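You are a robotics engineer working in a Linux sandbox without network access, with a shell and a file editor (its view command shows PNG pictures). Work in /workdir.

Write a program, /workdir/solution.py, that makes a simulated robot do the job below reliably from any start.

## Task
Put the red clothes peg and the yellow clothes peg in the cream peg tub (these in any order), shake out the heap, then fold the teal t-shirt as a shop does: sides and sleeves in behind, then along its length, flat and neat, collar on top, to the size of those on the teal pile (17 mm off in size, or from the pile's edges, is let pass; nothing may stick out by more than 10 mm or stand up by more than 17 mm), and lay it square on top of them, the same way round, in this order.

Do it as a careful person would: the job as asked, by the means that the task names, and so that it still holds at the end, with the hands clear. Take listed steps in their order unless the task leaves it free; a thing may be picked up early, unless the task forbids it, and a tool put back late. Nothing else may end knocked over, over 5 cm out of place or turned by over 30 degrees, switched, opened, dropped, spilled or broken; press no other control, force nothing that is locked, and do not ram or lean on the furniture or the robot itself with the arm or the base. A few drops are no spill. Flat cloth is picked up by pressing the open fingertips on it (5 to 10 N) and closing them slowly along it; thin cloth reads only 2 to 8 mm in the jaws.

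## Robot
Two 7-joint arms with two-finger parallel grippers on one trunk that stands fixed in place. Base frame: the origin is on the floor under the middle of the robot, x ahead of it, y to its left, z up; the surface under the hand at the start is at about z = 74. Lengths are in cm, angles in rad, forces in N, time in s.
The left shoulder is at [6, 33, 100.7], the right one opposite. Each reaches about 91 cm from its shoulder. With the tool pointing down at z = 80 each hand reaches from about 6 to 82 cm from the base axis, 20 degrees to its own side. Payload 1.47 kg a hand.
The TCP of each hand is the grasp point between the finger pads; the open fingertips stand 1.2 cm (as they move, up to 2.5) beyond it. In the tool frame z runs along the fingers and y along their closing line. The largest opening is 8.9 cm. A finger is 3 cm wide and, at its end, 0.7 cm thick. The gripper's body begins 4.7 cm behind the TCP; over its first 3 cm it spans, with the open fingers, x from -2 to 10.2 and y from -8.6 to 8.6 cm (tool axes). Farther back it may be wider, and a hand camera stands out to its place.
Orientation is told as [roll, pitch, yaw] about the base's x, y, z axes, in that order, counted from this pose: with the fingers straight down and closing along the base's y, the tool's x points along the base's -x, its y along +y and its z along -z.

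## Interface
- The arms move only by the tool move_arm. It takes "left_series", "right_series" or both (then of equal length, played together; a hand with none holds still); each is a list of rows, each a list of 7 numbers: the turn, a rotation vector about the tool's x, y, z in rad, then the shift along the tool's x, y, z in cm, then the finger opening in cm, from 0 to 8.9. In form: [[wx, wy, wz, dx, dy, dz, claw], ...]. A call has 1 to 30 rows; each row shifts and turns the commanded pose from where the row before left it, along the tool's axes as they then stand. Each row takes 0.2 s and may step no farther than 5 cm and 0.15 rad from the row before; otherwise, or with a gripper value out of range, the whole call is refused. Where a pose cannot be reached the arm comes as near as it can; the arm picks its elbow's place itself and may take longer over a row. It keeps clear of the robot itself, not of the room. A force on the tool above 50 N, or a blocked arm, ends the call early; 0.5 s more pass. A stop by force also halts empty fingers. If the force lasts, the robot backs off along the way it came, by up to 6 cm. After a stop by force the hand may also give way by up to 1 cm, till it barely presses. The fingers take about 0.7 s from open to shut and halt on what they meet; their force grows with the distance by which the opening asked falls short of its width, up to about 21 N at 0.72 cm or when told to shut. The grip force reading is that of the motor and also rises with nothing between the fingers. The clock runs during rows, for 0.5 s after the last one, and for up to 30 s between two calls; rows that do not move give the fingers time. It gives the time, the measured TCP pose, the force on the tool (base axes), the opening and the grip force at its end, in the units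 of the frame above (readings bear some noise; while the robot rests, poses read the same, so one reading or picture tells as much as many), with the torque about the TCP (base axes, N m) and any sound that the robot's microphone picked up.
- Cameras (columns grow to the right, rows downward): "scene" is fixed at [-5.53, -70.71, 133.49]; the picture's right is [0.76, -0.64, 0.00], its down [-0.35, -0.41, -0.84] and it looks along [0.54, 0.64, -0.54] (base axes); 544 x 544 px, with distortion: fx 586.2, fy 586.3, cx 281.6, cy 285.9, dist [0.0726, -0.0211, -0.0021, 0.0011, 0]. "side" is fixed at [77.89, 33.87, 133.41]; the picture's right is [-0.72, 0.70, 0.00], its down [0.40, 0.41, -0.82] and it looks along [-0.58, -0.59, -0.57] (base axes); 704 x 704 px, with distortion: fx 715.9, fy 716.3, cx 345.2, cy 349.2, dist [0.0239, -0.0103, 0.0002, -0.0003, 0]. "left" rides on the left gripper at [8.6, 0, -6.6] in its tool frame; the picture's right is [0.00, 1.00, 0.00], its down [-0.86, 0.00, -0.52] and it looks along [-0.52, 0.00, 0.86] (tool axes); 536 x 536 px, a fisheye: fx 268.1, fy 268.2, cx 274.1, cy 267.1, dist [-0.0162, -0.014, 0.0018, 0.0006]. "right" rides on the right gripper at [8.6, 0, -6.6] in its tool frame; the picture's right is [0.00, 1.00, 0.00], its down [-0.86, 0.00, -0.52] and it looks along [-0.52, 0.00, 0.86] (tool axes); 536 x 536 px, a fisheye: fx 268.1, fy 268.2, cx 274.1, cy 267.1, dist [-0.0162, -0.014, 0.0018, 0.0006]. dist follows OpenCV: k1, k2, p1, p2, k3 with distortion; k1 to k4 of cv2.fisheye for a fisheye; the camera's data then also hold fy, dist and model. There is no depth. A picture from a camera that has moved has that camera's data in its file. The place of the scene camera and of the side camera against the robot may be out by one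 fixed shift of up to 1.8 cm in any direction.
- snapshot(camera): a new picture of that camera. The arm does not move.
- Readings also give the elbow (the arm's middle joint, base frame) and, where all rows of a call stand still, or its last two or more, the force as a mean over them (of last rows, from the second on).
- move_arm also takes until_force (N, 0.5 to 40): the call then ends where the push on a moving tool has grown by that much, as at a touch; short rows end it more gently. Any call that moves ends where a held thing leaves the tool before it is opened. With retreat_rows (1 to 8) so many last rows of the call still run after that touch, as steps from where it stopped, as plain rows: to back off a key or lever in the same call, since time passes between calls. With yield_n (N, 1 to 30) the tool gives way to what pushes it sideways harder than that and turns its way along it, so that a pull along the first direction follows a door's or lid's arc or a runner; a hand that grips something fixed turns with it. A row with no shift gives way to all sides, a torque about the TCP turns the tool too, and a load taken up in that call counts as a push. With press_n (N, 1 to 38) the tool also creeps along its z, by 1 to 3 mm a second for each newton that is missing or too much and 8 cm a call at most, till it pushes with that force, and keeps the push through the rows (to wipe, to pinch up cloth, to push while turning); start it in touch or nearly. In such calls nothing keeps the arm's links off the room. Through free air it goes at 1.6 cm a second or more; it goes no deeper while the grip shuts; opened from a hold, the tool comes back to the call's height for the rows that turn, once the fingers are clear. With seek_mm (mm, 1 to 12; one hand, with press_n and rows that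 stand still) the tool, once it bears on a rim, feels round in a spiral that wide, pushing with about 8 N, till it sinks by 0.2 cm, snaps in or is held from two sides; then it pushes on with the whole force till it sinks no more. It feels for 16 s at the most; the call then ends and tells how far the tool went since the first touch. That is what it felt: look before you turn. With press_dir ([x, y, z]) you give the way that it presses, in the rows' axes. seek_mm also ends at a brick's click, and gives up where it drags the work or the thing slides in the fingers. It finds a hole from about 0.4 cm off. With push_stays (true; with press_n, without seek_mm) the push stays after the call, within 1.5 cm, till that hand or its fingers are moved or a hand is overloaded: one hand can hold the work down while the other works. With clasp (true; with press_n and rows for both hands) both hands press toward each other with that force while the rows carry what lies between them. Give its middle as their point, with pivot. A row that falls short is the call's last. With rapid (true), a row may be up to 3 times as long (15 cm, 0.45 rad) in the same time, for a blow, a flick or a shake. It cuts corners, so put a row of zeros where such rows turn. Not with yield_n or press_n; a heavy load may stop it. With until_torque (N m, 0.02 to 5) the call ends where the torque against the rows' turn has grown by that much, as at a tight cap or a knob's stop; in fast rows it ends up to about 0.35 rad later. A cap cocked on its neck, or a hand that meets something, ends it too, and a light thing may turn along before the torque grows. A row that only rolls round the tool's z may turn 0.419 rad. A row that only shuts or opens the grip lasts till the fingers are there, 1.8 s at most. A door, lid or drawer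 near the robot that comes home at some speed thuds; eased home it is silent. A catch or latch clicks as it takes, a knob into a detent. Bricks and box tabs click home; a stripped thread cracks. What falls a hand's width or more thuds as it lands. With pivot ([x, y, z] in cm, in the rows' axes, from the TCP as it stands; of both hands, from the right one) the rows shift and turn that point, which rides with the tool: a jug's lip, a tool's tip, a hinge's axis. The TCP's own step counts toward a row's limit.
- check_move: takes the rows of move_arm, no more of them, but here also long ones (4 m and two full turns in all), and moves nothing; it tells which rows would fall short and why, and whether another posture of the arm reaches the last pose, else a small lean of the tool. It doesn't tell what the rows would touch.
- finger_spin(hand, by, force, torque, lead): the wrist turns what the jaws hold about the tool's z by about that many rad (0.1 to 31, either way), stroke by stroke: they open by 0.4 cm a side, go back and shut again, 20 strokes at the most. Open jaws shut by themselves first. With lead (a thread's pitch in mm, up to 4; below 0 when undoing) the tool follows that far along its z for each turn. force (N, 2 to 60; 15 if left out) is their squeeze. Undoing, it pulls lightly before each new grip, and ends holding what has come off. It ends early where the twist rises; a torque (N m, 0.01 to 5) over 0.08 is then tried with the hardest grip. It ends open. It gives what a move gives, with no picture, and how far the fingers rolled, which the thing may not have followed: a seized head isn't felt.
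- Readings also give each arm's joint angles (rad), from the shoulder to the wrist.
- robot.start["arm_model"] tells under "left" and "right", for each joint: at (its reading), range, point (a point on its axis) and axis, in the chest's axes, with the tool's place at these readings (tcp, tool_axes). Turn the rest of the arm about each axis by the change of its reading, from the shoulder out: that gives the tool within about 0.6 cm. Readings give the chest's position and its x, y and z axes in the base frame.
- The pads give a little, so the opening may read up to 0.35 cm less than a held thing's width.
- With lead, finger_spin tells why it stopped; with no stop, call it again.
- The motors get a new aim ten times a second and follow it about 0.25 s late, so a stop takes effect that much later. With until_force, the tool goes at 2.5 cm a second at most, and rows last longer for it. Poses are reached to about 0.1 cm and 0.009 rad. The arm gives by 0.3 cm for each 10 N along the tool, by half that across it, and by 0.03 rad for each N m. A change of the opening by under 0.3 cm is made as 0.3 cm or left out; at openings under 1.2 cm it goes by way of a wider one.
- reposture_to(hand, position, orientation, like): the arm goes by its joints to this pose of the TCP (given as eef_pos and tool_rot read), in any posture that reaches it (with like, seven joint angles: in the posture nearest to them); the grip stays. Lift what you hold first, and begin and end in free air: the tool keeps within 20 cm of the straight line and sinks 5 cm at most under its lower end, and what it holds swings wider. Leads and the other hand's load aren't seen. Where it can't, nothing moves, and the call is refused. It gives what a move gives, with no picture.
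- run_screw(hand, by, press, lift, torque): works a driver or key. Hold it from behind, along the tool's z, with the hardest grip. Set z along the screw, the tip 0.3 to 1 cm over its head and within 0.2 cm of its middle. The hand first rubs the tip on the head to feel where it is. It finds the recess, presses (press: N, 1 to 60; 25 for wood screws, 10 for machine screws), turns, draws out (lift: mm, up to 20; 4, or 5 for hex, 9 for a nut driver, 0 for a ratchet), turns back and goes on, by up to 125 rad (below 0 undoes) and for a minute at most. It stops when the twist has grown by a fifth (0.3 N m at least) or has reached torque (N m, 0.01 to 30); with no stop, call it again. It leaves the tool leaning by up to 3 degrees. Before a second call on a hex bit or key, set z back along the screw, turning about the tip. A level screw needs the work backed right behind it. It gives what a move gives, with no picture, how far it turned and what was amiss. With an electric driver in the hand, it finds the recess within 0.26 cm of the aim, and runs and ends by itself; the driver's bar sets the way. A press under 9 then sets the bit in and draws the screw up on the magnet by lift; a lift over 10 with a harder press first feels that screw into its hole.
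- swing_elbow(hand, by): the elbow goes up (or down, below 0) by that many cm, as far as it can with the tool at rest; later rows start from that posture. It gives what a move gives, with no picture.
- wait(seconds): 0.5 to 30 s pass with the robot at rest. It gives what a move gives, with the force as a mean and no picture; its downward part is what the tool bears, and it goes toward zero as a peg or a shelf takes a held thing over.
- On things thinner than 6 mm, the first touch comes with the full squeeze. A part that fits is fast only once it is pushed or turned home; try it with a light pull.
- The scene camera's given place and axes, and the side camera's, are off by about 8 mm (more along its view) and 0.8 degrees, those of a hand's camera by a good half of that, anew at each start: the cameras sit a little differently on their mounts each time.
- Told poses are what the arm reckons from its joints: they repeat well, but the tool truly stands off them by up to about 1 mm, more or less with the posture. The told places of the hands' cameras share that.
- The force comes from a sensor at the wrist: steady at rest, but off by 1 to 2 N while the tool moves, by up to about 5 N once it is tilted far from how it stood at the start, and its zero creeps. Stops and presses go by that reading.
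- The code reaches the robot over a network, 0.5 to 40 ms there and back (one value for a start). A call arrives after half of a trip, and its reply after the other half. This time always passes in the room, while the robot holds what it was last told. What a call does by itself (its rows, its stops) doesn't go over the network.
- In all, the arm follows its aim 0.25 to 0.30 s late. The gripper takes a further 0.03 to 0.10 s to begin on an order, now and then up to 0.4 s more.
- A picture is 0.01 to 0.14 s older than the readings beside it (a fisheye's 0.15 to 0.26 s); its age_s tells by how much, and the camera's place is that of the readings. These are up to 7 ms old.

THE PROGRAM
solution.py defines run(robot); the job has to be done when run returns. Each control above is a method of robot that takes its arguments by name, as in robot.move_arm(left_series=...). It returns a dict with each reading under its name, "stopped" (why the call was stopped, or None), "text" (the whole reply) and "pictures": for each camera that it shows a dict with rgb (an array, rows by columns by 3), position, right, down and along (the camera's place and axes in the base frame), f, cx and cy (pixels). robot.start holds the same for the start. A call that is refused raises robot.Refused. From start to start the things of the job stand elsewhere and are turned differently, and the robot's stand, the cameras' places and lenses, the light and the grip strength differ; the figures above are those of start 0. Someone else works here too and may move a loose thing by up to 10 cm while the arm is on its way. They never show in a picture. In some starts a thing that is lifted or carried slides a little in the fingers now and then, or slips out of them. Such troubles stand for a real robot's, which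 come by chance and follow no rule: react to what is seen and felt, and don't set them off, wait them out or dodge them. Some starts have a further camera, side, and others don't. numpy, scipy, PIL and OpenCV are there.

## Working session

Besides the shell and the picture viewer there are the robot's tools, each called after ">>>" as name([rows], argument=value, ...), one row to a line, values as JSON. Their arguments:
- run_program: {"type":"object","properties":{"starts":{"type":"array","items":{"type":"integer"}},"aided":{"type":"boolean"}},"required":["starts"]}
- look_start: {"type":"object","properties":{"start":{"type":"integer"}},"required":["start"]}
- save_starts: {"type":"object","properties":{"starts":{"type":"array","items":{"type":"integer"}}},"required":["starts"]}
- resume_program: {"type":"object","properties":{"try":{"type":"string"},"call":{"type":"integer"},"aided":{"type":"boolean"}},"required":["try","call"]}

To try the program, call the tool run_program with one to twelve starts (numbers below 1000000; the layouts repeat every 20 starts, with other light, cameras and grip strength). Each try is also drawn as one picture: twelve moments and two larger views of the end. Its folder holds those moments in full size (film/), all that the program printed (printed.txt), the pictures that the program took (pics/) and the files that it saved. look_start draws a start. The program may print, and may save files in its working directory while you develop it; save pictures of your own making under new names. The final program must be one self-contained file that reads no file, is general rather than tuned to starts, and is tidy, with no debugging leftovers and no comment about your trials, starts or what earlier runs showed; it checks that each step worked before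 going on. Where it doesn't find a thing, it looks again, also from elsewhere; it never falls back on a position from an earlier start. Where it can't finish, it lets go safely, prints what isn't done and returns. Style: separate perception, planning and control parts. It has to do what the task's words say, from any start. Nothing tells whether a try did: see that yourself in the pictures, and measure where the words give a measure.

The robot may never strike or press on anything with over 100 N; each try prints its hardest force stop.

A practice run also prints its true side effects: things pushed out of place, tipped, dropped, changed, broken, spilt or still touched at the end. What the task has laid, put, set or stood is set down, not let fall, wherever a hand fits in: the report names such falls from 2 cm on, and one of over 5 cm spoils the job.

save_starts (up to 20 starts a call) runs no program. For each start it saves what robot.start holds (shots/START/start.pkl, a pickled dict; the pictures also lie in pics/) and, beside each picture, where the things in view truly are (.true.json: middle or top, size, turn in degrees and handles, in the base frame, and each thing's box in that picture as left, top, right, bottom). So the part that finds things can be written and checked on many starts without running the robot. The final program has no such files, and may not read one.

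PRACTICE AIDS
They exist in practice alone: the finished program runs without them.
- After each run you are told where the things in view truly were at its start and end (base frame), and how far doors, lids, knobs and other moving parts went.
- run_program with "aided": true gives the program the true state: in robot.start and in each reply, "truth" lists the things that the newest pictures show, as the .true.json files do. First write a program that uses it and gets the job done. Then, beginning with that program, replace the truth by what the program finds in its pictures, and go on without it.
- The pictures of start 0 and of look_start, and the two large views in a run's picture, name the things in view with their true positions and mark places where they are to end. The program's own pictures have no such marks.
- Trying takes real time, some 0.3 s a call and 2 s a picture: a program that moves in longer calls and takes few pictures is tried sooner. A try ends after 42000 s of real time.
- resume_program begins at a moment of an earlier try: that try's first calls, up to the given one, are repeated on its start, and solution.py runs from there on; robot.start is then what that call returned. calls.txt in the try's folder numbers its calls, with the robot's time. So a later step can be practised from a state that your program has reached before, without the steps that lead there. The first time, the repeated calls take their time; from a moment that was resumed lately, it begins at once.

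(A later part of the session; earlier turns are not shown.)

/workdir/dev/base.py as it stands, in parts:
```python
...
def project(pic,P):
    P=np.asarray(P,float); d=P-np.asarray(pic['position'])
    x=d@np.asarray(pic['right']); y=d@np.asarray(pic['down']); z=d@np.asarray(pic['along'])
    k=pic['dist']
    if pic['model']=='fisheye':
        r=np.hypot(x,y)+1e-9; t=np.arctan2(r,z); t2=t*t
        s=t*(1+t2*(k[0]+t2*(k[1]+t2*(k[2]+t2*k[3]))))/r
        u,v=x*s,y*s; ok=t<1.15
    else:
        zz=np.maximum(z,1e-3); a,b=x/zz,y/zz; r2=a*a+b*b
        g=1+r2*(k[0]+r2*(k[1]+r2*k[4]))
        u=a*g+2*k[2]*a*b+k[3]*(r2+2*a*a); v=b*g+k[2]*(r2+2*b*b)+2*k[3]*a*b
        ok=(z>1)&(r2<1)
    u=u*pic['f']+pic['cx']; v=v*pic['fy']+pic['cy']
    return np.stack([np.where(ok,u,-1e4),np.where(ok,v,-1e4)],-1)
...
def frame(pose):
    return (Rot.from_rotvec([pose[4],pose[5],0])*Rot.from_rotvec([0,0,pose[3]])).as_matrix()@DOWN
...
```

View /workdir/pics/t.png

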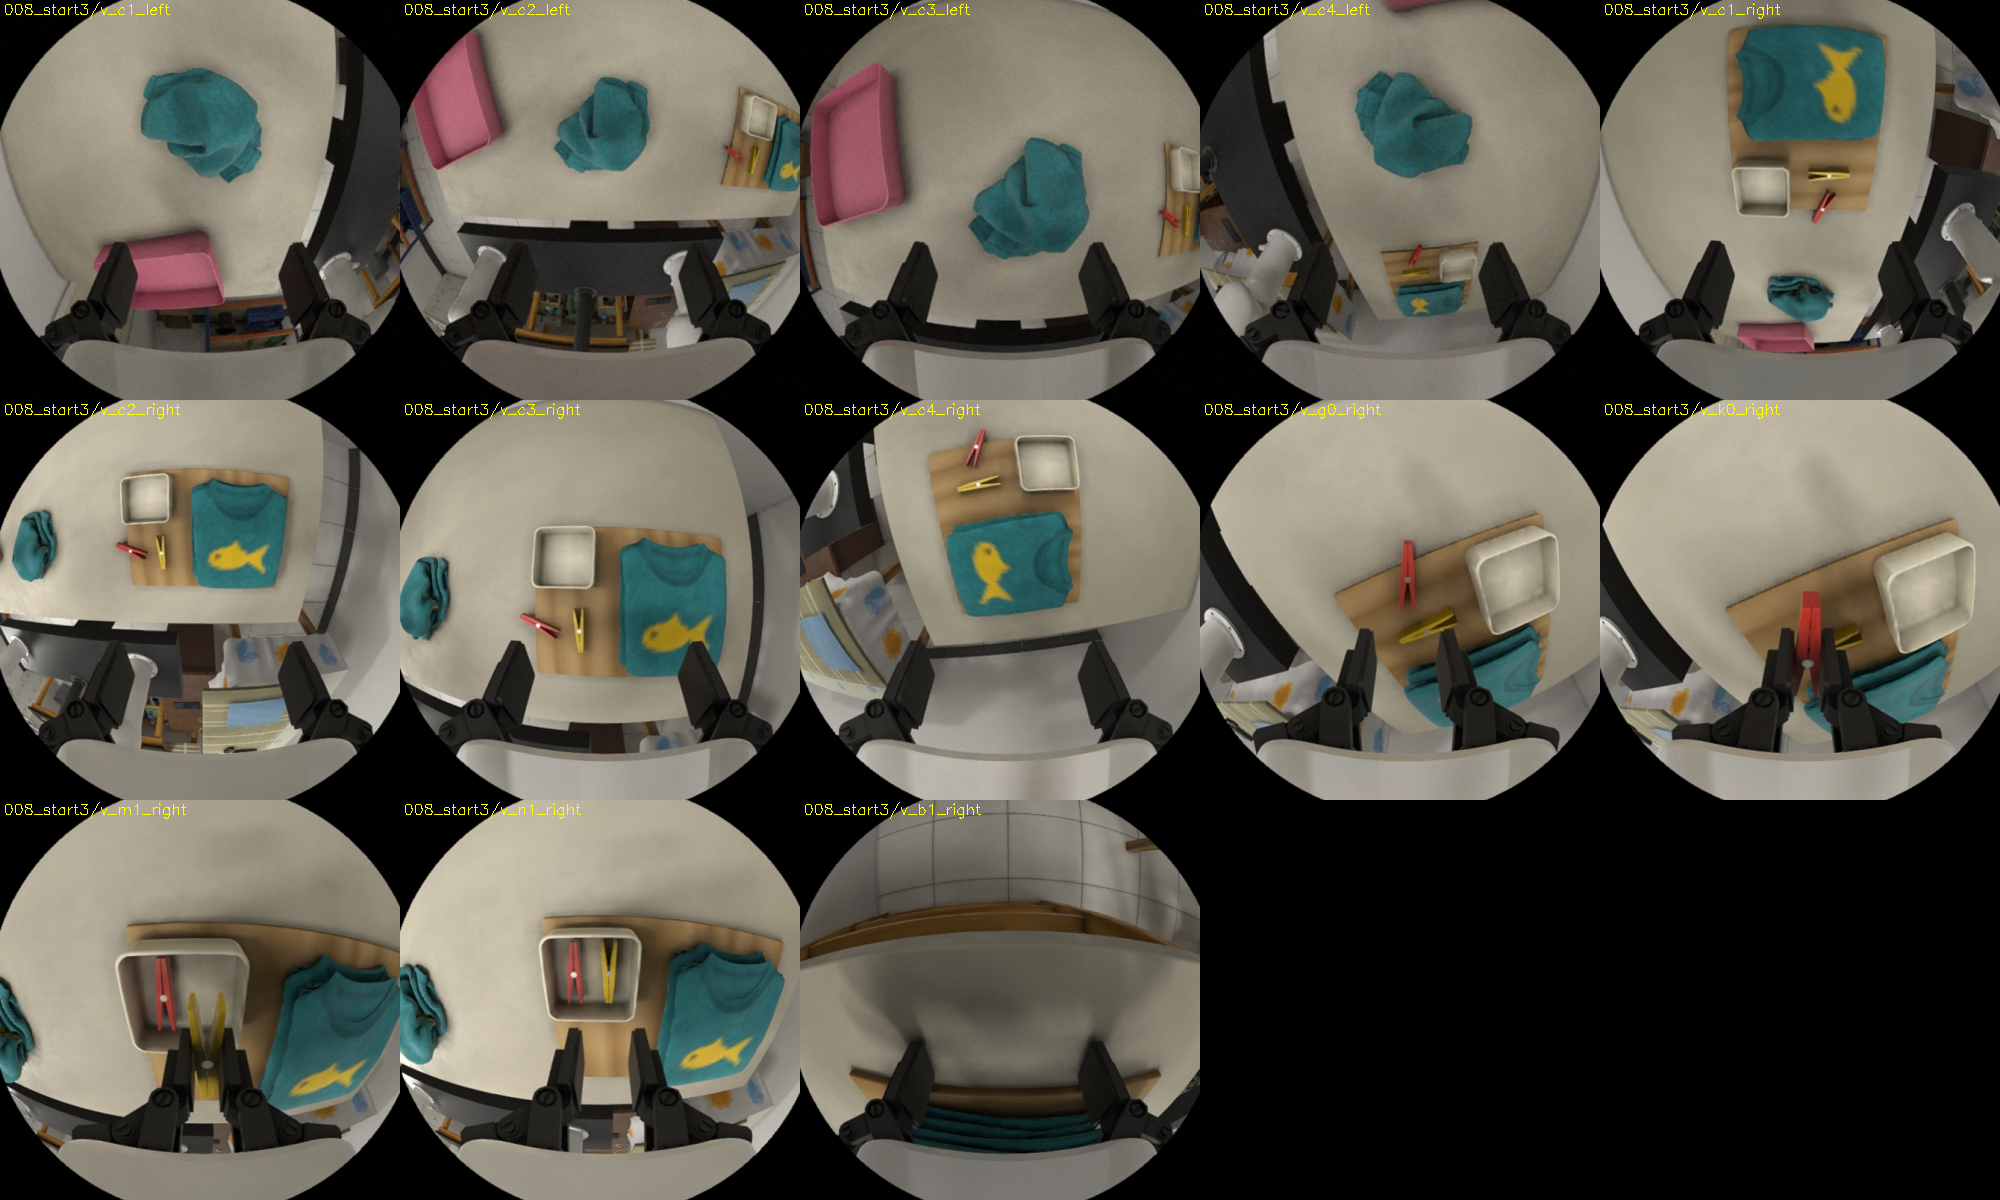

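```bash
mkdir -p /workdir/src; cd /workdir; cat > src/p0_head.py <<'E'
"""Pegs into their tub; the t-shirt shaken out, folded and laid on the pile.

Lengths are in cm and angles in rad, in the robot's base frame. The file has
four parts: perception, planning, control, and the job that ties them together.
"""
import itertools
from collections import namedtuple

import cv2
import numpy as np
from scipy.optimize import least_squares, minimize
from scipy.spatial.transform import Rotation

PI = np.pi
LEFT, RIGHT = "left", "right"
HANDS = (LEFT, RIGHT)
SIDE = {LEFT: 1.0, RIGHT: -1.0}
AHEAD = np.array([1.0, 0.0])
LEFTWARD = np.array([0.0, 1.0])

TABLE = 74.0
BOARD_TOP = TABLE + 0.8
BOARD_SIZE = (26.0, 34.0)
TUB_SIDE, TUB_HEIGHT, TUB_FLOOR = 9.5, 4.0, 0.4
PEG_LENGTH, PEG_HEIGHT = 7.2, 1.6
PILE_TOP = BOARD_TOP + 4.2


class Unfinished(Exception):
    """A step of the job that could not be done."""


def unit(vector):
    vector = np.asarray(vector, float)
    return vector / (np.linalg.norm(vector) + 1e-12)


def heading(vector):
    return float(np.arctan2(vector[1], vector[0]))


def towards(angle):
    return np.array([np.cos(angle), np.sin(angle)])


def left_of(vector):
    return np.array([-vector[1], vector[0]])


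def wrapped(angle, period=2 * PI):
    return (angle + period / 2) % period - period / 2


def distance(a, b):
    return float(np.linalg.norm(np.subtract(a, b)))


class Place(namedtuple("Place", "origin angle")):
    """A frame on the table: its first axis points along `angle`."""

    @property
    def along(self):
        return towards(self.angle)

    @property
    def across(self):
        return left_of(self.along)

    def world(self, points):
        return self.origin + np.asarray(points, float) @ np.array([self.along, self.across])

    def local(self, points):
        return (np.asarray(points, float) - self.origin) @ np.array([self.along, self.across]).T

E
cat > src/p1_camera.py <<'E'

# ---------------------------------------------------------------------------
# Perception: cameras
# ---------------------------------------------------------------------------

class Picture:
    """A hand camera's picture. `mount` is the camera's error on its mount: a turn and a shift in its own axes."""

    def __init__(self, data, mount=np.zeros(6)):
        self.data = data
        self.rgb = data["rgb"]
        told = np.array([data["right"], data["down"], data["along"]], float).T
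        self.axes = told @ Rotation.from_rotvec(mount[:3]).as_matrix()
        self.position = np.asarray(data["position"], float) + told @ mount[3:]
        self.focal = np.array([data["f"], data["fy"]])
        self.centre = np.array([data["cx"], data["cy"]])

    def _bent(self, angle):
        k, square = self.data["dist"], angle * angle
        return angle * (1 + square * (k[0] + square * (k[1] + square * (k[2] + square * k[3]))))

    def pixels(self, points):
        seen = (np.asarray(points, float) - self.position) @ self.axes
        radius = np.hypot(seen[..., 0], seen[..., 1]) + 1e-9
        angle = np.arctan2(radius, seen[..., 2])
        pixels = seen[..., :2] * (self._bent(angle) / radius)[..., None] * self.focal + self.centre
        return np.where((angle < 1.2)[..., None], pixels, -1e4)

    def bearings(self, pixels):
        """Unit rays in the camera's own axes."""
        flat = (np.asarray(pixels, float) - self.centre) / self.focal
        bent = np.linalg.norm(flat, axis=-1) + 1e-9
        angle = bent.copy()
        for _ in range(5):
            angle += bent - self._bent(angle)
        return np.concatenate([flat * (np.sin(angle) / bent)[..., None], np.cos(angle)[..., None]], -1)

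    def usable(self):
        """Pixels inside the fisheye's circle that do not show the gripper."""
        rows, columns = np.indices(self.rgb.shape[:2])
        x, y = (columns - self.centre[0]) / self.focal[0], (rows - self.centre[1]) / self.focal[1]
        gripper = (y > 0.62) | ((y > 0.14) & (np.abs(x) > 0.3))
        return ((np.hypot(x, y) < 1.06) & ~gripper).astype(np.uint8)


def calibrate_mount(shots):
    """The mount error that makes features matched between one camera's pictures meet in space."""
    pictures = [Picture(shot) for shot in shots]
    sift = cv2.SIFT_create(nfeatures=1500, contrastThreshold=0.012, enable_precise_upscale=True)
    features = []
    for picture in pictures:
        points, descriptors = sift.detectAndCompute(cv2.cvtColor(picture.rgb, cv2.COLOR_RGB2GRAY), picture.usable())
        features.append((picture.bearings([point.pt for point in points]), descriptors))
    pairs = []
    for i, j in itertools.combinations(range(len(shots)), 2):
        nearest = cv2.BFMatcher().knnMatch(features[i][1], features[j][1], k=2)
        good = [(a.queryIdx, a.trainIdx) for a, b in nearest if a.distance < 0.8 * b.distance]
        if good:
            first, second = np.array(good).T
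            pairs.append((i, j, features[i][0][first], features[j][0][second]))

    def misses(mount):
        mounted = [Picture(shot, mount) for shot in shots]
        out = []
        for i, j, first, second in pairs:
            a, b = first @ mounted[i].axes.T, second @ mounted[j].axes.T
            base = unit(mounted[j].position - mounted[i].position)
            spread = np.hypot(np.linalg.norm(np.cross(base, a), axis=1), np.linalg.norm(np.cross(base, b), axis=1))
            out.append(np.cross(a, b) @ base / (spread + 1e-6))
        return np.concatenate(out)

    expected = np.array([0.01, 0.01, 0.01, 0.5, 0.5, 0.5])
    mount = np.zeros(6)
    for noise in (0.015, 0.005, 0.002):
        fit = least_squares(lambda m: np.r_[misses(m) / noise, 0.5 * m / expected], mount, loss="cauchy", x_scale=expected)
        mount = fit.x
    return mount


class TopView:
    """A picture redrawn as seen from straight above, for things at height z, with the table's colour made grey."""

    def __init__(self, picture, z, x_range, y_range, cell=0.15):
        self.cell = cell
        self.corner = np.array([x_range[0], y_range[0]], float)
        x, y = np.meshgrid(np.arange(*x_range, cell), np.arange(*y_range, cell), indexing="ij")
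        self.points = np.stack([x, y], -1)
        pixels = picture.pixels(np.stack([x, y, np.full_like(x, z)], -1)).astype(np.float32)
        self.seen = cv2.remap(picture.usable(), pixels, None, cv2.INTER_NEAREST) > 0
        rgb = cv2.remap(picture.rgb, pixels, None, cv2.INTER_LINEAR).astype(np.float32)
        self.rgb = cv2.GaussianBlur(rgb / table_colour(picture), (0, 0), 0.12 / cell)

    def cells(self, points):
        return (np.asarray(points, float) - self.corner) / self.cell

    def sample(self, field, points):
        cells = self.cells(points).astype(np.float32).reshape(-1, 1, 2)[..., ::-1]
        values = cv2.remap(field, np.ascontiguousarray(cells), None, cv2.INTER_LINEAR, borderMode=cv2.BORDER_REPLICATE)
        return values.reshape(np.shape(points)[:-1])

    def patches(self, mask, least_area):
        """Connected parts of a mask, largest first."""
        count, labels, stats, _ = cv2.connectedComponentsWithStats(mask.astype(np.uint8))
        areas = stats[:, cv2.CC_STAT_AREA] * self.cell ** 2
        return [labels == k for k in sorted(range(1, count), key=lambda k: -areas[k]) if areas[k] >= least_area]

    def outline(self, mask):
        contours, _ = cv2.findContours(mask.astype(np.uint8), cv2.RETR_EXTERNAL, cv2.CHAIN_APPROX_NONE)
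        return self.corner + max(contours, key=len)[:, 0, ::-1] * self.cell

    def depth(self, mask):
        """Distance to the mask's edge: positive inside, negative outside."""
        inside = cv2.distanceTransform(mask.astype(np.uint8), cv2.DIST_L2, 5)
        outside = cv2.distanceTransform((~mask).astype(np.uint8), cv2.DIST_L2, 5)
        return np.where(mask, inside - 0.5, 0.5 - outside).astype(np.float32) * self.cell

    def grown(self, mask, by):
        size = 2 * int(round(abs(by) / self.cell)) + 1
        disc = cv2.getStructuringElement(cv2.MORPH_ELLIPSE, (size, size))
        return (cv2.dilate if by > 0 else cv2.erode)(mask.astype(np.uint8), disc) > 0

    def coloured(self, colour):
        red, green, blue = np.moveaxis(self.rgb, -1, 0)
        cool = (green + blue) / 2
        masks = {
            "teal": lambda: (red < 0.66 * cool) & (cool - red > 0.06),
            "yellow": lambda: (blue < 0.42 * green) & (green > 0.66 * red) & (red > 0.25),
            "red": lambda: (green < 0.5 * red) & (blue < 0.55 * red) & (red > 0.25),
            "pink": lambda: (green < 0.72 * red) & (blue > 1.08 * green) & (red > 0.25),
            "wood": lambda: (blue < 0.74 * red) & (green > 0.62 * red) & (green < red) & (red > 0.25),
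        }
        return masks[colour]() & self.seen


def table_colour(picture):
    x, y = np.meshgrid(np.arange(26, 80, 1.0), np.arange(-70, 30, 1.0))
    pixels = picture.pixels(np.stack([x, y, np.full_like(x, TABLE)], -1)).astype(np.float32)
    seen = cv2.remap(picture.usable(), pixels, None, cv2.INTER_NEAREST) > 0
    colours = cv2.remap(picture.rgb, pixels, None, cv2.INTER_LINEAR)[seen].astype(np.float32) + 1
    plain = colours[colours.min(1) > 0.62 * colours.max(1)]
    return np.median(plain if len(plain) > 20 else colours, axis=0)

E
cat > dev/tcal.py <<'E'
import pickle,glob,sys,time
exec(open('src/p0_head.py').read()+open('src/p1_camera.py').read())
np.set_printoptions(precision=2,suppress=True,linewidth=200)
M={}
for d in sorted(glob.glob('runs/008_*')):
    for h in HANDS:
        shots=[pickle.load(open(f'{d}/v_c{i}_{h}.pkl','rb')) for i in range(5)]
        t0=time.time(); m=calibrate_mount(shots); M[d,h]=m
        m2=calibrate_mount([shots[i] for i in (0,1,3,4)])
        print(d,h,np.degrees(m[:3]),m[3:],'| d',np.degrees(m2[:3]-m[:3]),m2[3:]-m[3:],round(time.time()-t0,1))
        if h=='right':
            for mm in (np.zeros(6),m):
                E=[]
                for s in shots:
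                    T={t['name']:t for t in s['truth']}
                    if 'red clothes peg' not in T: continue
                    c=np.array(T['red clothes peg']['centre'][:2])
                    v=TopView(Picture(s,mm),75.9,(c[0]-7,c[0]+7),(c[1]-7,c[1]+7),0.08)
                    k=v.coloured('red')
                    if k.sum()>50: E.append(np.array(cv2.minAreaRect(v.points[k].astype(np.float32))[0])-c)
                print('    ',np.array(E).ravel())
pickle.dump(M,open('dev/mounts008.pkl','wb'))
E
python3 dev/tcal.py
```

```text
runs/008_start1 left [-0.44  0.1  -0.18] [-0.7   0.1  -0.23] | d [-0.01 -0.36 -0.3 ] [ 0.24  0.03 -0.02] 1.0
runs/008_start1 right [-0.29 -0.18  0.06] [-0.    0.15  0.94] | d [-0.17  0.01  0.09] [-0.03 -0.1  -0.07] 1.1
     [-0.68 -0.08 -0.14 -0.94  0.73 -0.18  0.31 -0.2   0.18  0.56]
     [-0.04 -0.52  0.06 -0.51  0.13 -0.33  0.07 -0.36  0.06 -0.4 ]
runs/008_start10 left [0.14 0.16 0.17] [ 0.11  0.28 -0.74] | d [-0.67  0.25 -1.57] [ 0.16 -0.22  0.05] 1.1
runs/008_start10 right [-0.28  0.01 -0.57] [ 0.19  0.09 -0.11] | d [-0.24  0.07 -0.24] [-0.02 -0.11 -0.1 ] 1.0
     [-0.04 -0.46  0.25 -0.55  0.62 -0.15  0.44  0.14  0.21 -0.03]
     [ 0.12 -0.27 -0.01 -0.09  0.12 -0.16  0.04 -0.24  0.07 -0.16]
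runs/008_start11 left [ 0.06 -0.24  0.37] [-0.04  0.04  0.3 ] | d [-0.95 -0.83 -0.26] [ 0.52 -0.87 -0.62] 1.1
runs/008_start11 right [-0.6  -0.17 -0.42] [-0.45  0.39  0.15] | d [-0.13 -0.    0.02] [-0.01 -0.08 -0.01] 1.0
     [-0.97  0.63 -0.8  -1.04  0.11 -0.07  0.16  0.1 ]
     [-0.27 -0.13 -0.27 -0.15 -0.86  0.68 -0.59  0.59]
runs/008_start13 left [-0.14 -0.78  0.09] [ 0.82  0.13 -0.62] | d [-0.36 -0.13 -0.34] [ 0.18 -0.39  0.05] 1.0
runs/008_start13 right [-0.51 -0.21  0.1 ] [ 0.3  -0.4   0.25] | d [-0.02  0.05  0.19] [-0.07 -0.02 -0.03] 1.1
     [-0.32 -0.48  0.16 -0.48 -0.   -0.08 -0.18 -0.18 -0.57  0.22]
     [-0.16 -0.44  0.04 -0.56 -0.   -0.4  -0.03 -0.41 -0.37 -0.01]
runs/008_start15 left [ 1.04  0.3  -0.92] [-0.09  1.13 -0.06] | d [-0.16  0.05  2.61] [-0.59 -0.33 -0.8 ] 1.2
runs/008_start15 right [-0.16  0.08 -0.35] [ 0.16  0.69 -0.13] | d [0.25 0.04 0.12] [-0.05  0.11  0.09] 1.0
     [-0.66 -0.53  0.4  -1.1   1.   -0.2   0.85 -0.04  0.12  0.4 ]
     [-0.01 -0.13  0.12 -0.34  0.13 -0.23 -0.03 -0.24 -0.01 -0.16]
runs/008_start17 left [-0.56 -0.37  0.69] [-0.02 -0.38 -0.04] | d [-0.51 -0.29 -0.93] [ 0.42 -0.11 -0.13] 1.4
runs/008_start17 right [ 0.03 -0.01  0.14] [0.48 0.17 0.1 ] | d [ 0.04 -0.02 -0.  ] [ 0.01 -0.    0.02] 1.3
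     [-0.39 -0.55  0.52 -0.53  0.09  0.38  0.04  0.24 -0.8  -0.08]
     [-0.19 -0.05  0.05 -0.34 -0.06 -0.13 -0.08 -0.25 -0.32 -0.32]
runs/008_start18 left [0.46 0.14 0.03] [-0.2   0.12 -0.05] | d [0.1  0.02 0.06] [-0.02  0.1   0.03] 1.0
runs/008_start18 right [0.11 0.28 0.05] [-0.71  0.35  0.67] | d [-0.25  0.09 -0.27] [-0.03 -0.14 -0.01] 1.2
     [-0.64  0.55 -0.75 -0.29  0.28 -0.38 -0.05 -0.46  0.17  0.44]
     [-0.19 -0.08 -0.14  0.13 -0.2   0.09 -0.21 -0.09 -0.42 -0.13]
runs/008_start3 left [-0.36 -0.07 -0.32] [-0.23 -0.29  0.25] | d [ 0.33  0.31 -0.99] [0.13 0.44 0.53] 1.3
runs/008_start3 right [ 0.6   0.01 -0.34] [-0.07  0.07  0.49] | d [-0.55  0.02  0.22] [-0.04 -0.32 -0.09] 1.1
     [ 0.5   0.41  0.19  0.18  0.15 -0.06  0.05 -0.22  0.04 -0.21]
     [ 0.27 -0.07  0.31 -0.26  0.3  -0.13  0.18 -0.23 -0.12 -0.21]
runs/008_start5 left [ 0.21  0.24 -0.3 ] [-0.56  0.13  0.4 ] | d [-0.12  0.17 -0.45] [-0.01  0.04 -0.07] 1.1
runs/008_start5 right [-0.35  0.15 -0.02] [-0.09 -0.29 -1.01] | d [-0.06 -0.02  0.15] [-0.01 -0.01 -0.02] 1.1
     [ 0.53 -0.29  0.15 -0.28 -0.15 -0.43  0.05 -0.46 -0.62 -0.84]
     [ 0.14 -0.01 -0.02 -0.33  0.08 -0.18 -0.1  -0.2  -0.7  -0.23]
runs/008_start8 left [ 0.18  0.68 -0.15] [-0.   -0.09 -1.42] | d [ 0.   -0.1   0.22] [-0.11 -0.01 -0.49] 1.1
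runs/008_start8 right [-0.4   0.32  0.01] [ 0.17 -0.27 -0.95] | d [-0.05 -0.14  0.03] [ 0.06 -0.06 -0.21] 1.0
     [ 0.76 -0.68  0.65 -0.21  0.08 -0.14  0.11 -0.66 -1.58 -2.03]
     [ 0.3   0.06  0.21 -0.16  0.32 -0.37  0.06 -0.66 -1.32 -1.52]
```

```bash
cd /workdir; cat > dev/tcal2.py <<'E'
import pickle,glob,sys,time
exec(open('src/p0_head.py').read()+open('src/p1_camera.py').read())
np.set_printoptions(precision=2,suppress=True,linewidth=200)
def matches(shots,mode):
    pics=[Picture(s) for s in shots]; pairs=[]
    if mode=='sift':
        sift=cv2.SIFT_create(nfeatures=3000,contrastThreshold=0.006,enable_precise_upscale=True); F=[]
        for p in pics:
            k,d=sift.detectAndCompute(cv2.cvtColor(p.rgb,cv2.COLOR_RGB2GRAY),p.usable())
            d=np.sqrt(d/(d.sum(1,keepdims=True)+1e-6))
            F.append((p.bearings([q.pt for q in k]),d))
        for i,j in itertools.combinations(range(len(pics)),2):
            a,b=F[i][0]@pics[i].axes.T,F[j][0]@pics[j].axes.T; base=unit(pics[j].position-pics[i].position)
            na=np.cross(base,a); na/=np.linalg.norm(na,axis=1,keepdims=True)
            par=(a@base)[:,None]-(b@base)[None]
            ok=(np.abs(na@b.T)<0.06)&(par>-0.05)&(a@b.T>0.7)
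            D=np.sqrt(np.maximum(2-2*F[i][1]@F[j][1].T,0)); D[~ok]=2
            o=np.argsort(D,1)[:,:2]; r=np.arange(len(D)); d1,d2=D[r,o[:,0]],D[r,o[:,1]]
            g=(d1<0.8*d2)&(d1<0.42)&(D.argmin(0)[o[:,0]]==r)
            pairs.append((i,j,F[i][0][g],F[j][0][o[g,0]]))
    return pairs
def solve(shots,pairs):
    def misses(mount):
        mounted=[Picture(s,mount) for s in shots]; out=[]
        for i,j,first,second in pairs:
            a,b=first@mounted[i].axes.T,second@mounted[j].axes.T
            base=unit(mounted[j].position-mounted[i].position)
            spread=np.hypot(np.linalg.norm(np.cross(base,a),axis=1),np.linalg.norm(np.cross(base,b),axis=1))
            out.append(np.cross(a,b)@base/(spread+1e-6))
        return np.concatenate(out)
    e=np.array([.01,.01,.01,.5,.5,.5]); m=np.zeros(6)
    for noise in (0.015,0.005,0.002):
        f=least_squares(lambda m:np.r_[misses(m)/noise,0.5*m/e],m,loss='cauchy',x_scale=e); m=f.x
    r=misses(m); k=np.abs(r)<0.005
    C=np.linalg.inv(f.jac.T@f.jac)
    return m,k.sum(),len(k),r[k].std(),np.sqrt(np.diag(C))
if __name__=='__main__':
  for d in sorted(glob.glob('runs/008_*')):
    for h in HANDS:
        shots=[pickle.load(open(f'{d}/v_c{i}_{h}.pkl','rb')) for i in range(5)]
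        t0=time.time(); P=matches(shots,'sift'); m,n,N,s,sd=solve(shots,P)
        print(d[9:],h[0],np.degrees(m[:3]),m[3:],n,N,round(s*268,2),np.degrees(sd[:3]),sd[3:],[len(p[2]) for p in P],round(time.time()-t0,1))
E
python3 dev/tcal2.py
```

```text
start1 l [-0.52  0.13 -0.28] [-0.7   0.06 -0.24] 264 379 0.49 [0.07 0.07 0.12] [0.03 0.04 0.05] [43, 22, 27, 24, 52, 31, 33, 30, 51, 66] 0.7
start1 r [-0.26 -0.16  0.01] [-0.01  0.18  0.96] 702 857 0.49 [0.04 0.04 0.06] [0.02 0.03 0.03] [92, 77, 69, 74, 103, 99, 77, 79, 106, 81] 0.6
start10 l [ 0.09  0.23 -0.01] [ 0.09  0.26 -0.7 ] 366 536 0.54 [0.07 0.09 0.17] [0.03 0.04 0.06] [52, 52, 46, 66, 51, 33, 30, 58, 94, 54] 0.6
start10 r [-0.34  0.04 -0.56] [ 0.17  0.05 -0.12] 639 793 0.52 [0.06 0.05 0.06] [0.03 0.03 0.03] [86, 58, 56, 63, 104, 79, 77, 76, 107, 87] 0.6
start11 l [ 0.05 -0.16  0.44] [-0.1   0.    0.29] 390 538 0.6 [0.07 0.07 0.12] [0.02 0.05 0.05] [57, 33, 40, 69, 60, 41, 35, 41, 81, 81] 0.7
start11 r [-0.6  -0.11 -0.45] [-0.48  0.41  0.12] 635 793 0.54 [0.06 0.04 0.06] [0.02 0.04 0.04] [77, 80, 72, 90, 94, 65, 68, 64, 114, 69] 0.7
start13 l [-0.16 -0.7  -0.05] [ 0.78  0.13 -0.55] 266 468 0.62 [0.07 0.07 0.14] [0.03 0.06 0.07] [34, 32, 56, 59, 54, 25, 36, 46, 76, 50] 0.9
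start13 r [-0.3  -0.21  0.18] [ 0.28 -0.26  0.28] 605 816 0.58 [0.06 0.05 0.08] [0.02 0.04 0.04] [81, 70, 56, 66, 105, 83, 94, 85, 86, 90] 0.7
start15 l [ 0.12  0.02 -0.68] [ 0.06  0.46 -0.05] 201 389 0.67 [0.05 0.06 0.13] [0.02 0.03 0.05] [23, 40, 24, 42, 39, 33, 24, 46, 65, 53] 1.1
start15 r [-0.37  0.06 -0.33] [ 0.16  0.53 -0.17] 635 784 0.52 [0.03 0.04 0.06] [0.02 0.02 0.03] [64, 53, 45, 35, 107, 106, 83, 103, 104, 84] 0.6
start17 l [-0.37 -0.43  0.47] [ 0.07 -0.1  -0.12] 272 539 0.62 [0.06 0.06 0.11] [0.02 0.04 0.06] [45, 38, 82, 83, 52, 36, 26, 40, 72, 65] 0.9
start17 r [-0.33  0.05 -0.03] [ 0.46 -0.13 -0.  ] 399 648 0.6 [0.04 0.05 0.07] [0.03 0.02 0.04] [42, 28, 29, 31, 96, 70, 71, 79, 110, 92] 1.1
start18 l [0.47 0.08 0.07] [-0.17  0.08  0.01] 228 383 0.51 [0.07 0.05 0.11] [0.03 0.05 0.06] [19, 28, 21, 30, 59, 38, 28, 38, 69, 53] 0.6
start18 r [0.32 0.25 0.04] [-0.69  0.45  0.73] 503 695 0.59 [0.07 0.05 0.07] [0.03 0.04 0.05] [52, 40, 37, 66, 96, 67, 72, 87, 102, 76] 0.6
start3 l [-0.31  0.08 -0.46] [-0.33 -0.26  0.23] 196 428 0.61 [0.08 0.08 0.15] [0.04 0.06 0.08] [26, 42, 31, 41, 38, 43, 34, 47, 70, 56] 1.0
start3 r [ 0.63  0.04 -0.33] [-0.08  0.11  0.47] 543 691 0.54 [0.05 0.04 0.05] [0.02 0.04 0.04] [45, 32, 29, 27, 123, 79, 84, 75, 118, 79] 0.6
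start5 l [-0.01 -0.15  0.5 ] [-0.53 -0.17  0.15] 276 454 0.56 [0.07 0.07 0.12] [0.03 0.04 0.05] [41, 43, 26, 40, 46, 39, 27, 44, 78, 70] 0.7
start5 r [-0.38  0.18  0.02] [-0.12 -0.33 -0.93] 555 841 0.6 [0.04 0.05 0.07] [0.03 0.03 0.05] [74, 75, 52, 79, 116, 81, 84, 90, 108, 82] 1.2
start8 l [0.25 0.48 0.19] [ 0.04 -0.08 -1.47] 331 445 0.51 [0.08 0.07 0.12] [0.03 0.05 0.05] [66, 36, 25, 37, 45, 27, 30, 38, 76, 65] 0.6
start8 r [-0.32  0.27  0.03] [ 0.21 -0.24 -0.97] 584 759 0.54 [0.04 0.04 0.07] [0.02 0.02 0.04] [93, 74, 50, 63, 100, 71, 69, 64, 103, 72] 0.6
```

```bash
cd /workdir; grep -l moved runs/008*/log.txt; python3 - <<'E'
s=open('src/p1_camera.py').read()
a=s.index('def calibrate_mount'); b=s.index('    def misses(mount):')
s=s[:a]+'''def matched_bearings(pictures):
    """Features that two pictures share, as (first picture, second picture, rays in the first, rays in the second)."""
    sift = cv2.SIFT_create(nfeatures=3000, contrastThreshold=0.006, enable_precise_upscale=True)
    rays, looks = [], []
    for picture in pictures:
        points, look = sift.detectAndCompute(cv2.cvtColor(picture.rgb, cv2.COLOR_RGB2GRAY), picture.usable())
        rays.append(picture.bearings([point.pt for point in points]))
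        looks.append(np.sqrt(look / (look.sum(1, keepdims=True) + 1e-6)))
    pairs = []
    for i, j in itertools.combinations(range(len(pictures)), 2):
        a, b = rays[i] @ pictures[i].axes.T, rays[j] @ pictures[j].axes.T
        base = unit(pictures[j].position - pictures[i].position)
        normals = np.cross(base, a)
        normals /= np.linalg.norm(normals, axis=1, keepdims=True)
        can_meet = (np.abs(normals @ b.T) < 0.06) & ((a @ base)[:, None] > b @ base - 0.05) & (a @ b.T > 0.7)
        unlike = np.where(can_meet, np.sqrt(np.maximum(2 - 2 * looks[i] @ looks[j].T, 0)), 2)
        own = np.arange(len(a))
        best, second = np.argsort(unlike, 1)[:, :2].T
        good = (unlike[own, best] < np.minimum(0.8 * unlike[own, second], 0.42)) & (unlike.argmin(0)[best] == own)
        pairs.append((i, j, rays[i][good], rays[j][best[good]]))
    return pairs


def calibrate_mount(shots):
    """The mount error that makes the features matched between one camera's pictures meet in space."""
    pairs = matched_bearings([Picture(shot) for shot in shots])

'''+s[b:]
s=s.replace("""        gripper = (y > 0.62) | ((y > 0.14) & (np.abs(x) > 0.3))
""","""        gripper = (y > 0.62) | ((y > 0.16) & (np.abs(np.abs(x) - self.finger_at - 0.5 * (y - 0.16)) < 0.09 + 0.6 * (y - 0.16)))
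""")
s=s.replace("""    def __init__(self, data, mount=np.zeros(6)):
        self.data = data
""","""    def __init__(self, data, mount=np.zeros(6), opening=8.9):
        self.data = data
        self.finger_at = 0.04 + 0.043 * opening
""")
open('src/p1_camera.py','w').write(s)
E
cat > src/p2_things.py <<'E'

# ---------------------------------------------------------------------------
# Perception: pegs, tub, board and pile
# ---------------------------------------------------------------------------

WORK_X, WORK_Y = (20, 80), (-82, 10)
Pile = namedtuple("Pile", "place length width")


def box_around(points):
    """Smallest rectangle round the points: its frame (first axis along the long side), length and width."""
    corners = cv2.boxPoints(cv2.minAreaRect(points.astype(np.float32))).astype(float)
    short, long = sorted((corners[1] - corners[0], corners[2] - corners[1]), key=np.linalg.norm)
    return Place(corners.mean(0), heading(long)), np.linalg.norm(long), np.linalg.norm(short)


def cloth_patches(view, least_area=40):
    """Teal patches with the print on them filled in."""
    teal = view.coloured("teal")
    cloth = teal | (view.coloured("yellow") & view.grown(view.grown(teal, 2.2), -2.2))
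    patches = []
    for patch in view.patches(view.grown(view.grown(cloth, 0.3), -0.3), least_area):
        for hole in view.patches(~patch, 0)[1:]:
            if hole.sum() * view.cell ** 2 < 3 or view.coloured("yellow")[hole].mean() > 0.3:
                patch = patch | hole
        patches.append(patch)
    return patches


def find_peg(picture, colour, floor=BOARD_TOP):
    """The peg's frame, first axis along it; None if it is not in view."""
    view = TopView(picture, floor + 0.6 * PEG_HEIGHT, WORK_X, WORK_Y, 0.1)
    mask = view.coloured(colour)
    for patch in cloth_patches(view):
        mask &= ~patch
    for patch in view.patches(view.grown(view.grown(mask, 0.6), -0.6), 3.0):
        points = view.points[patch]
        _, length, width = box_around(points)
        if abs(length - PEG_LENGTH) < 1.8 and width < 3.6:
            frame = Place(points.mean(0), heading(np.linalg.svd(points - points.mean(0), full_matrices=False)[2][0]))
            along = frame.local(points)[:, 0]
            return Place(frame.world([(along.min() + along.max()) / 2, 0]), frame.angle)
    return None


def find_tub(picture):
    """The tub's frame, from the bright line of its square rim; None if it is not in view."""
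    view = TopView(picture, BOARD_TOP + TUB_HEIGHT, WORK_X, WORK_Y)
    pale = view.rgb.min(-1)
    ridge = cv2.morphologyEx(pale, cv2.MORPH_TOPHAT, cv2.getStructuringElement(cv2.MORPH_ELLIPSE, (9, 9)))
    ridge = cv2.GaussianBlur(np.minimum(ridge, 0.15) * (pale > 0.6) * view.seen, (0, 0), 1.0)
    half, steps = TUB_SIDE / 2 - 0.15, np.linspace(-3.4, 3.4, 18)
    sides = np.array([Place(np.zeros(2), k * PI / 2).world([(half, s) for s in steps]) for k in range(4)])

    def support(place):
        return np.sqrt(view.sample(ridge, place.world(sides)).mean(1)).mean()

    guesses = []
    for angle in np.arange(0, PI / 2, 0.07):
        score = 0
        for side in Place(np.zeros(2), angle).world(sides):
            kernel = np.zeros((91, 91), np.float32)
            kernel[tuple(np.round(side / view.cell + 45).astype(int).T)] = 1 / len(side)
            score = score + np.sqrt(np.maximum(cv2.filter2D(ridge, -1, kernel), 0))
        guesses.append(Place(view.points[np.unravel_index(score.argmax(), score.shape)], angle))
    place = refined(max(guesses, key=support), lambda place: -support(place), 0.3, 0.04)
    return place if support(place) > 0.17 else None


def refined(place, cost, shift, turn):
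    """The frame near `place` with the least cost."""
    start = np.array([*place.origin, place.angle])
    simplex = start + np.vstack([np.zeros(3), np.diag([shift, shift, turn])])
    options = dict(initial_simplex=simplex, xatol=2e-3, fatol=1e-5)
    best = minimize(lambda q: cost(Place(q[:2], q[2])), start, method="Nelder-Mead", options=options).x
    return Place(best[:2], best[2])


def find_board(picture):
    """The board's frame, first axis along its short side and away from the robot; None if it is not in view."""
    view = TopView(picture, BOARD_TOP, WORK_X, (-85, 40), 0.2)
    wood = view.grown(view.grown(view.coloured("wood"), -0.3), 0.3)
    if wood.sum() * view.cell ** 2 < 60:
        return None
    bare = (view.rgb.min(-1) > 0.86 * view.rgb.max(-1)) & view.seen
    hint = cv2.GaussianBlur(wood.astype(np.float32) - bare, (0, 0), 1.5)
    half = np.array(BOARD_SIZE) / 2
    steps = np.linspace(-1, 1, 40)
    edge = np.array([point for s in steps for point in ((1, s), (-1, s), (s, 1), (s, -1))])
    inward = -np.trunc(edge)
    on_wood = view.points[wood][::20]

    def cost(place):
        inside, outside = (view.sample(hint, place.world(edge * half + inward * by)) for by in (0.35, -0.35))
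        stray = np.clip((np.abs(place.local(on_wood)) - half).max(1), 0, 1.5)
        return 3 * stray.mean() - np.mean(np.maximum(inside, 0) * np.maximum(-outside, 0))

    box, _, _ = box_around(view.points[view.patches(wood, 0)[0]])
    guesses = [Place(box.origin + (x, y), box.angle + turn)
               for x in np.arange(-8, 8.1, 1.0) for y in np.arange(-12, 12.1, 1.0) for turn in (0, PI / 2)]
    covered = [patch for patch in cloth_patches(view)]
    loaded = cv2.GaussianBlur((wood | np.any(covered, axis=0)).astype(np.float32), (0, 0), 3) if covered else hint
    lattice = np.array([(x, y) for x in np.linspace(-1, 1, 14) for y in np.linspace(-1, 1, 18)]) * half
    guess = min(guesses, key=lambda place: cost(place) - view.sample(loaded, place.world(lattice)).mean())
    place = refined(refined(guess, cost, 0.8, 0.04), cost, 0.3, 0.02)
    return Place(place.origin, wrapped(place.angle, PI))


def find_pile(picture, board):
    """The pile on the board, its frame pointing to the collar (the print is nearer the other end); None if not seen."""
    view = TopView(picture, PILE_TOP - 1.2, WORK_X, (-85, 40))
    for patch in cloth_patches(view, 250):
        place, length, width = box_around(view.points[patch])
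        if distance(place.origin, board.origin) < 16 and length < 30:
            on_print = view.points[patch & view.coloured("yellow")]
            if len(on_print) and place.local(on_print.mean(0))[0] > 0:
                place = Place(place.origin, wrapped(place.angle + PI))
            return Pile(place, length, width)
    return None

E
cat > dev/tthings.py <<'E'
import pickle,glob,sys,time
exec(open('src/p0_head.py').read()+open('src/p1_camera.py').read()+open('src/p2_things.py').read())
np.set_printoptions(precision=2,suppress=True,linewidth=200)
M={}
for d in sorted(glob.glob('runs/008_*')):
    for h in HANDS: M[d,h]=calibrate_mount([pickle.load(open(f'{d}/v_c{i}_{h}.pkl','rb')) for i in range(5)])
    for tag,w in [('c0',8.9),('c2',8.9),('c3',8.9),('g0',3.7),('m1',1.5),('n1',2.8),('b0',8.9),('b2',8.9)]:
        s=pickle.load(open(f'{d}/v_{tag}_right.pkl','rb')); p=Picture(s,M[d,'right'],w)
        T={t['name']+('T' if 'fold' in t['name'] and t['centre'][2]>77.3 else ''):t for t in s['truth']}
        def e(pl,n,per):
            if pl is None or n not in T: return '      none     '
            return '%5.2f %5.2f %3.0f'%(*(pl.origin-T[n]['centre'][:2]),np.degrees(wrapped(pl.angle-np.radians(T[n]['yaw'])-PI/2,per)))
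        t0=time.time(); fl=lambda n:T[n]['foot_top_z'][0] if n in T else 74.8
        o=[e(find_peg(p,c,fl(c+' clothes peg')),c+' clothes peg',PI) for c in ('red','yellow')]+[e(find_tub(p),'cream peg tub',PI/2)]
        if w>8:
            bd=find_board(p); pl=find_pile(p,bd) if bd else None
            o+=[e(bd,'plywood shirt board',PI),e(pl and pl.place,'folded teal t-shirtT',2*PI),pl and '%.1f %.1f'%(pl.length,pl.width) or '']
        print(d[14:],tag,' | '.join(o),round(time.time()-t0,1))
pickle.dump(M,open('dev/mounts008.pkl','wb'))
E
python3 dev/tthings.py
```

```text
1 c0  0.04 -0.42   4 |  0.03 -0.51   5 | -0.07  0.03   1 | -0.00 -0.20   0 | -0.19  0.09  -0 | 21.7 18.1 1.7
1 c2  0.06 -0.21   0 | -0.46  0.03   2 |  0.00  0.03   0 |  0.05 -0.12   0 |  0.12  0.18  -1 | 22.2 18.3 1.6
1 c3  0.01 -0.28   1 |       none      | -0.03  0.04   0 |  1.46  1.78  66 | -0.11  0.19  -0 | 21.8 18.7 1.6
1 g0 -0.18 -0.07   0 |  0.04  0.05   2 | -0.02  0.11   1 1.3
1 m1 -1.08  0.20  -3 |       none      |  0.10  0.03  -0 1.2
1 n1       none      | -27.91 -25.54  84 |  0.21  0.11   0 1.3
1 b0       none      |       none      | -0.05 -0.04   0 |  0.31  0.10  71 |  0.00  0.05  -0 | 22.1 18.3 1.5
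1 b2       none      |       none      | -0.07  0.13  -0 |  0.38  1.09  69 |  0.04  0.22  -0 | 22.1 18.3 1.4
10 c0  0.16 -0.27   1 |       none      |  0.12  0.08  -0 |  0.23 -0.10  -0 | -0.06  0.08  -0 | 21.7 18.5 1.5
10 c2  0.07 -0.07   0 |  0.10 -0.11  -1 | -0.14  0.15  -0 |  0.00  0.03  -0 |  0.08  0.21  -0 | 22.3 18.2 1.6
10 c3  0.03 -0.17   1 |  0.03 -0.29  -2 | -0.08  0.04  -0 |  0.68 -0.21  58 | -0.07  0.06  -0 | 22.0 18.7 1.6
10 g0 -0.08  0.02   0 |  0.12  0.17  -1 | -0.20  0.15  -1 1.3
10 m1 -0.45  0.12  -1 |       none      |  0.05  0.16  -1 1.3
10 n1 -0.01  0.06   0 |  0.24 -0.14   1 |  0.08  0.08   0 1.3
10 b0       none      |       none      | -0.13  0.12   0 |  0.53  1.25  68 | -0.04  0.15  -0 | 22.2 18.3 1.6
10 b2       none      |       none      | -0.15  0.30  -1 |  0.01  0.89  70 |  0.04  0.22  -0 | 22.3 18.3 1.6
11 c0 -0.24 -0.02   1 |       none      | -0.09  0.17   0 | -0.19 -0.04  -0 | -0.42  0.15  -0 | 21.8 18.6 1.6
11 c2       none      |       none      | -0.16  0.20  -1 | -0.22  0.06  -0 | -0.13  0.20  -0 | 22.4 18.3 1.4
11 c3       none      |       none      | -0.10  0.18   0 | -0.21  0.01  -0 | -0.26  0.13   0 | 21.9 18.8 1.4
11 g0 -0.46  0.23  -0 | -0.38 -0.07  -0 | -0.05  0.07  -0 1.3
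11 m1 -1.00  0.14  -2 |       none      | -0.10  2.54   1 1.3
11 n1 -1.25  0.15  -2 | -0.95 -0.04   1 | -0.15  0.21  -0 1.3
11 b0       none      |       none      | -0.26  0.15  -0 | -0.11 -0.08  60 | -0.36  0.00  -0 | 22.3 18.5 1.6
11 b2       none      |       none      | -0.10  0.34  -1 | -0.01  1.00  69 | -0.04  0.25  -1 | 22.3 18.4 1.5
13 c0 -0.08 -0.55   5 | -0.08 -0.38  -1 | -0.14 -0.01   0 | -0.06 -0.26  -0 | -0.34  0.01   1 | 21.6 18.2 1.6
13 c2 -0.02 -0.25  -0 |       none      |  0.02 -0.01   0 |  0.11 -0.18  -0 |  0.13  0.01  -0 | 22.3 18.3 1.5
13 c3 -0.05 -0.23   2 |       none      | -0.02  0.00   0 |  1.58  1.42  67 | -0.12  0.05   0 | 21.9 18.7 1.6
13 g0 -0.19 -0.10  -1 |  0.01 -0.02  -0 | -0.03  0.11   0 1.3
13 m1 -0.99  0.21  -1 |       none      |  0.21  1.46  -1 1.3
13 n1 -1.24  0.16  -2 |  0.27 -0.13   1 |  0.10  0.09  -0 1.3
13 b0       none      |       none      | -0.09 -0.10  -1 | -0.99  1.53  50 | -0.05 -0.04   0 | 22.1 18.2 1.6
13 b2       none      |       none      | -0.13  0.04  -0 |  0.17  0.45  66 | -0.10  0.12  -0 | 22.1 18.3 1.6
15 c0  0.00 -0.11  -0 | -0.11 -0.15  -1 | -0.08  0.17  -0 | -0.07 -0.01  -0 | -0.30 -0.01  -0 | 21.8 18.4 1.6
15 c2  0.06 -0.11  -1 |  0.02 -0.09  -1 | -0.03  0.15  -0 |  0.06 -0.01  -1 |  0.06  0.07  -1 | 22.3 18.2 1.6
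15 c3 -0.08 -0.13  -1 | -0.12 -0.15  -1 | -0.02  0.20  -0 | -0.14  0.71  70 |  0.04  0.08   1 | 22.1 18.7 1.5
15 g0 -0.17 -0.09  -1 | -0.10  0.05   0 | -0.01  0.23  -0 1.3
15 m1 -1.00 -0.05  -1 |       none      |  0.08  0.13   0 1.2
15 n1 -1.09 -0.10  -2 | -0.98 -0.21  -1 |  0.03  0.19  -0 1.3
15 b0       none      |       none      |  0.06  0.07  -1 |  0.10  0.73  69 |  0.04 -0.07  -0 | 22.3 18.3 1.6
15 b2       none      |       none      | -0.14  0.50   0 |  0.19  2.02  68 |  0.03  0.40   0 | 22.3 18.2 1.5
17 c0 -0.19 -0.17  -2 | -0.30 -0.11  -0 | -0.20 -0.03  -1 | -0.17 -0.11  -0 | -0.58  0.14  -1 | 21.7 19.2 1.5
17 c2 -0.07 -0.16  -1 | -0.01 -0.20  -0 | -0.14 -0.01  -1 | -0.01 -0.09  -0 | -0.07  0.11  -0 | 22.3 18.2 1.6
17 c3 -0.10 -0.16  -1 |       none      | -0.07  0.01  -0 | -1.29  0.76  55 | -0.23  0.12  -1 | 22.0 18.7 1.5
17 g0 -0.24 -0.13  -1 | -0.19 -0.10  -1 | -0.10 -0.01  -1 1.3
17 m1 -0.71  0.09  -2 |       none      | -0.06  1.14   1 1.2
17 n1       none      | -0.56 -0.11  -2 |  0.04  0.13  -1 1.3
17 b0       none      |       none      | -0.18  0.03  -1 |  0.66  1.26  69 | -0.19  0.13  -1 | 22.2 18.2 1.5
17 b2       none      |       none      | -0.08  0.02  -0 | -0.20  0.77  69 | -0.06  0.01  -1 | 22.2 18.2 1.5
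18 c0 -0.18 -0.03  -1 |       none      |  0.03  0.28  -0 |  0.05  0.08  -0 | -0.19  0.14  -0 | 21.7 18.5 1.6
18 c2 -0.20  0.10  -1 |       none      | -0.17  0.33  -0 | -0.00  0.16  -0 | -0.05  0.21  -1 | 22.3 18.4 1.5
18 c3 -0.21 -0.04  -1 |       none      | -0.10  0.21  -0 | -1.82  1.62  48 | -0.13  0.05  -0 | 22.0 18.8 1.5
18 g0 -0.47  0.13  -1 | -0.33  0.17  -0 | -0.24  0.35  -0 1.2
18 m1 -1.35  0.07  -2 |       none      |  0.14  0.17  -0 1.3
18 n1       none      | -0.89 -0.05  -0 | -0.09  0.15   0 1.3
18 b0       none      |       none      | -0.20  0.05  -0 |  0.38  0.91  68 | -0.12  0.01  -0 | 22.2 18.3 1.5
18 b2       none      |       none      | -0.13  0.31   0 |  0.23  0.99  69 | -0.05  0.24   0 | 22.3 18.4 1.5
3 c0  0.22  0.11   1 | -0.07 -0.20  -0 | -0.07  0.08  -0 | -0.08 -0.18  -0 | -0.23  0.00   0 | 21.8 18.3 1.5
3 c2  0.25 -0.06   1 |       none      |  0.08  0.04  -0 |  0.78  0.55  71 |  0.23  0.00   0 | 22.3 18.3 1.6
3 c3       none      |       none      |  0.12  0.12  -0 |  1.02  1.14  68 |  0.18  0.04   1 | 21.9 18.7 1.5
3 g0  0.14 -0.15   0 |  0.02 -0.04   1 |  0.19  0.12  -1 1.2
3 m1 -0.54 -0.03  -1 |       none      |       none      1.3
3 n1       none      | -0.64 -0.14  -3 |  0.01  0.03   1 1.3
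3 b0       none      |       none      | -0.02  0.03   0 |  0.64  0.79  69 |  0.15 -0.08   0 | 22.2 18.1 1.5
3 b2       none      |       none      |  0.01  0.15  -0 |  0.83  1.11  69 |  0.12  0.13   0 | 22.1 18.2 1.5
5 c0  0.19 -0.13  -0 |       none      | -0.26  0.18   0 | -0.24 -0.01  -0 | -0.46  0.10   0 | 21.7 18.4 1.5
5 c2 -0.03 -0.12  -1 |       none      | -0.06  0.09   0 |  0.01 -0.01  -0 |  0.21  0.10  -0 | 22.4 18.2 1.6
5 c3 -0.12 -0.12  -1 |       none      | -0.04  0.15   0 |  0.13  1.01  70 |  0.02  0.06   0 | 22.1 18.7 1.5
5 g0 -0.08 -0.07  -0 | -0.01  0.03   0 |  0.07  0.21   0 1.2
5 m1 -0.82  0.22  -0 |       none      |  0.36  0.33  -0 1.2
5 n1 -0.96 -0.03  -2 |       none      |  0.25  0.20   0 1.2
5 b0       none      |       none      | -0.04  0.03  -1 |  0.32  1.30  69 |  0.05  0.04   0 | 22.2 18.2 1.4
5 b2       none      |       none      | -0.05  0.19  -1 |  0.40  0.96  70 |  0.17  0.19  -0 | 22.3 18.2 1.4
8 c0       none      |       none      |  0.01  0.03   0 |  0.06 -0.24   0 | -0.20 -0.08  -0 | 21.8 18.3 1.6
8 c2  0.22 -0.19   1 |       none      |  0.08  0.08   0 |  0.19 -0.21   0 |  0.24 -0.03  -0 | 22.4 18.3 1.6
8 c3 -0.05 -0.47  -1 |       none      |  0.04  0.06   0 | -1.17  0.34  53 |  0.06 -0.03   1 | 22.2 18.7 1.5
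8 g0  0.05 -0.13   0 | -0.09  0.09  -1 |  0.11  0.22   1 1.3
8 m1 -0.40  0.03  -2 |       none      |       none      1.3
8 n1       none      |       none      | -0.02 -0.00   0 1.3
8 b0       none      |       none      | -0.17 -0.16  -0 |  0.46  0.57  70 | -0.04 -0.20  -1 | 22.4 18.3 1.5
8 b2       none      |       none      | -0.19  0.10  -0 | -0.24  0.93  69 | -0.00  0.09  -0 | 22.2 18.3 1.6
```

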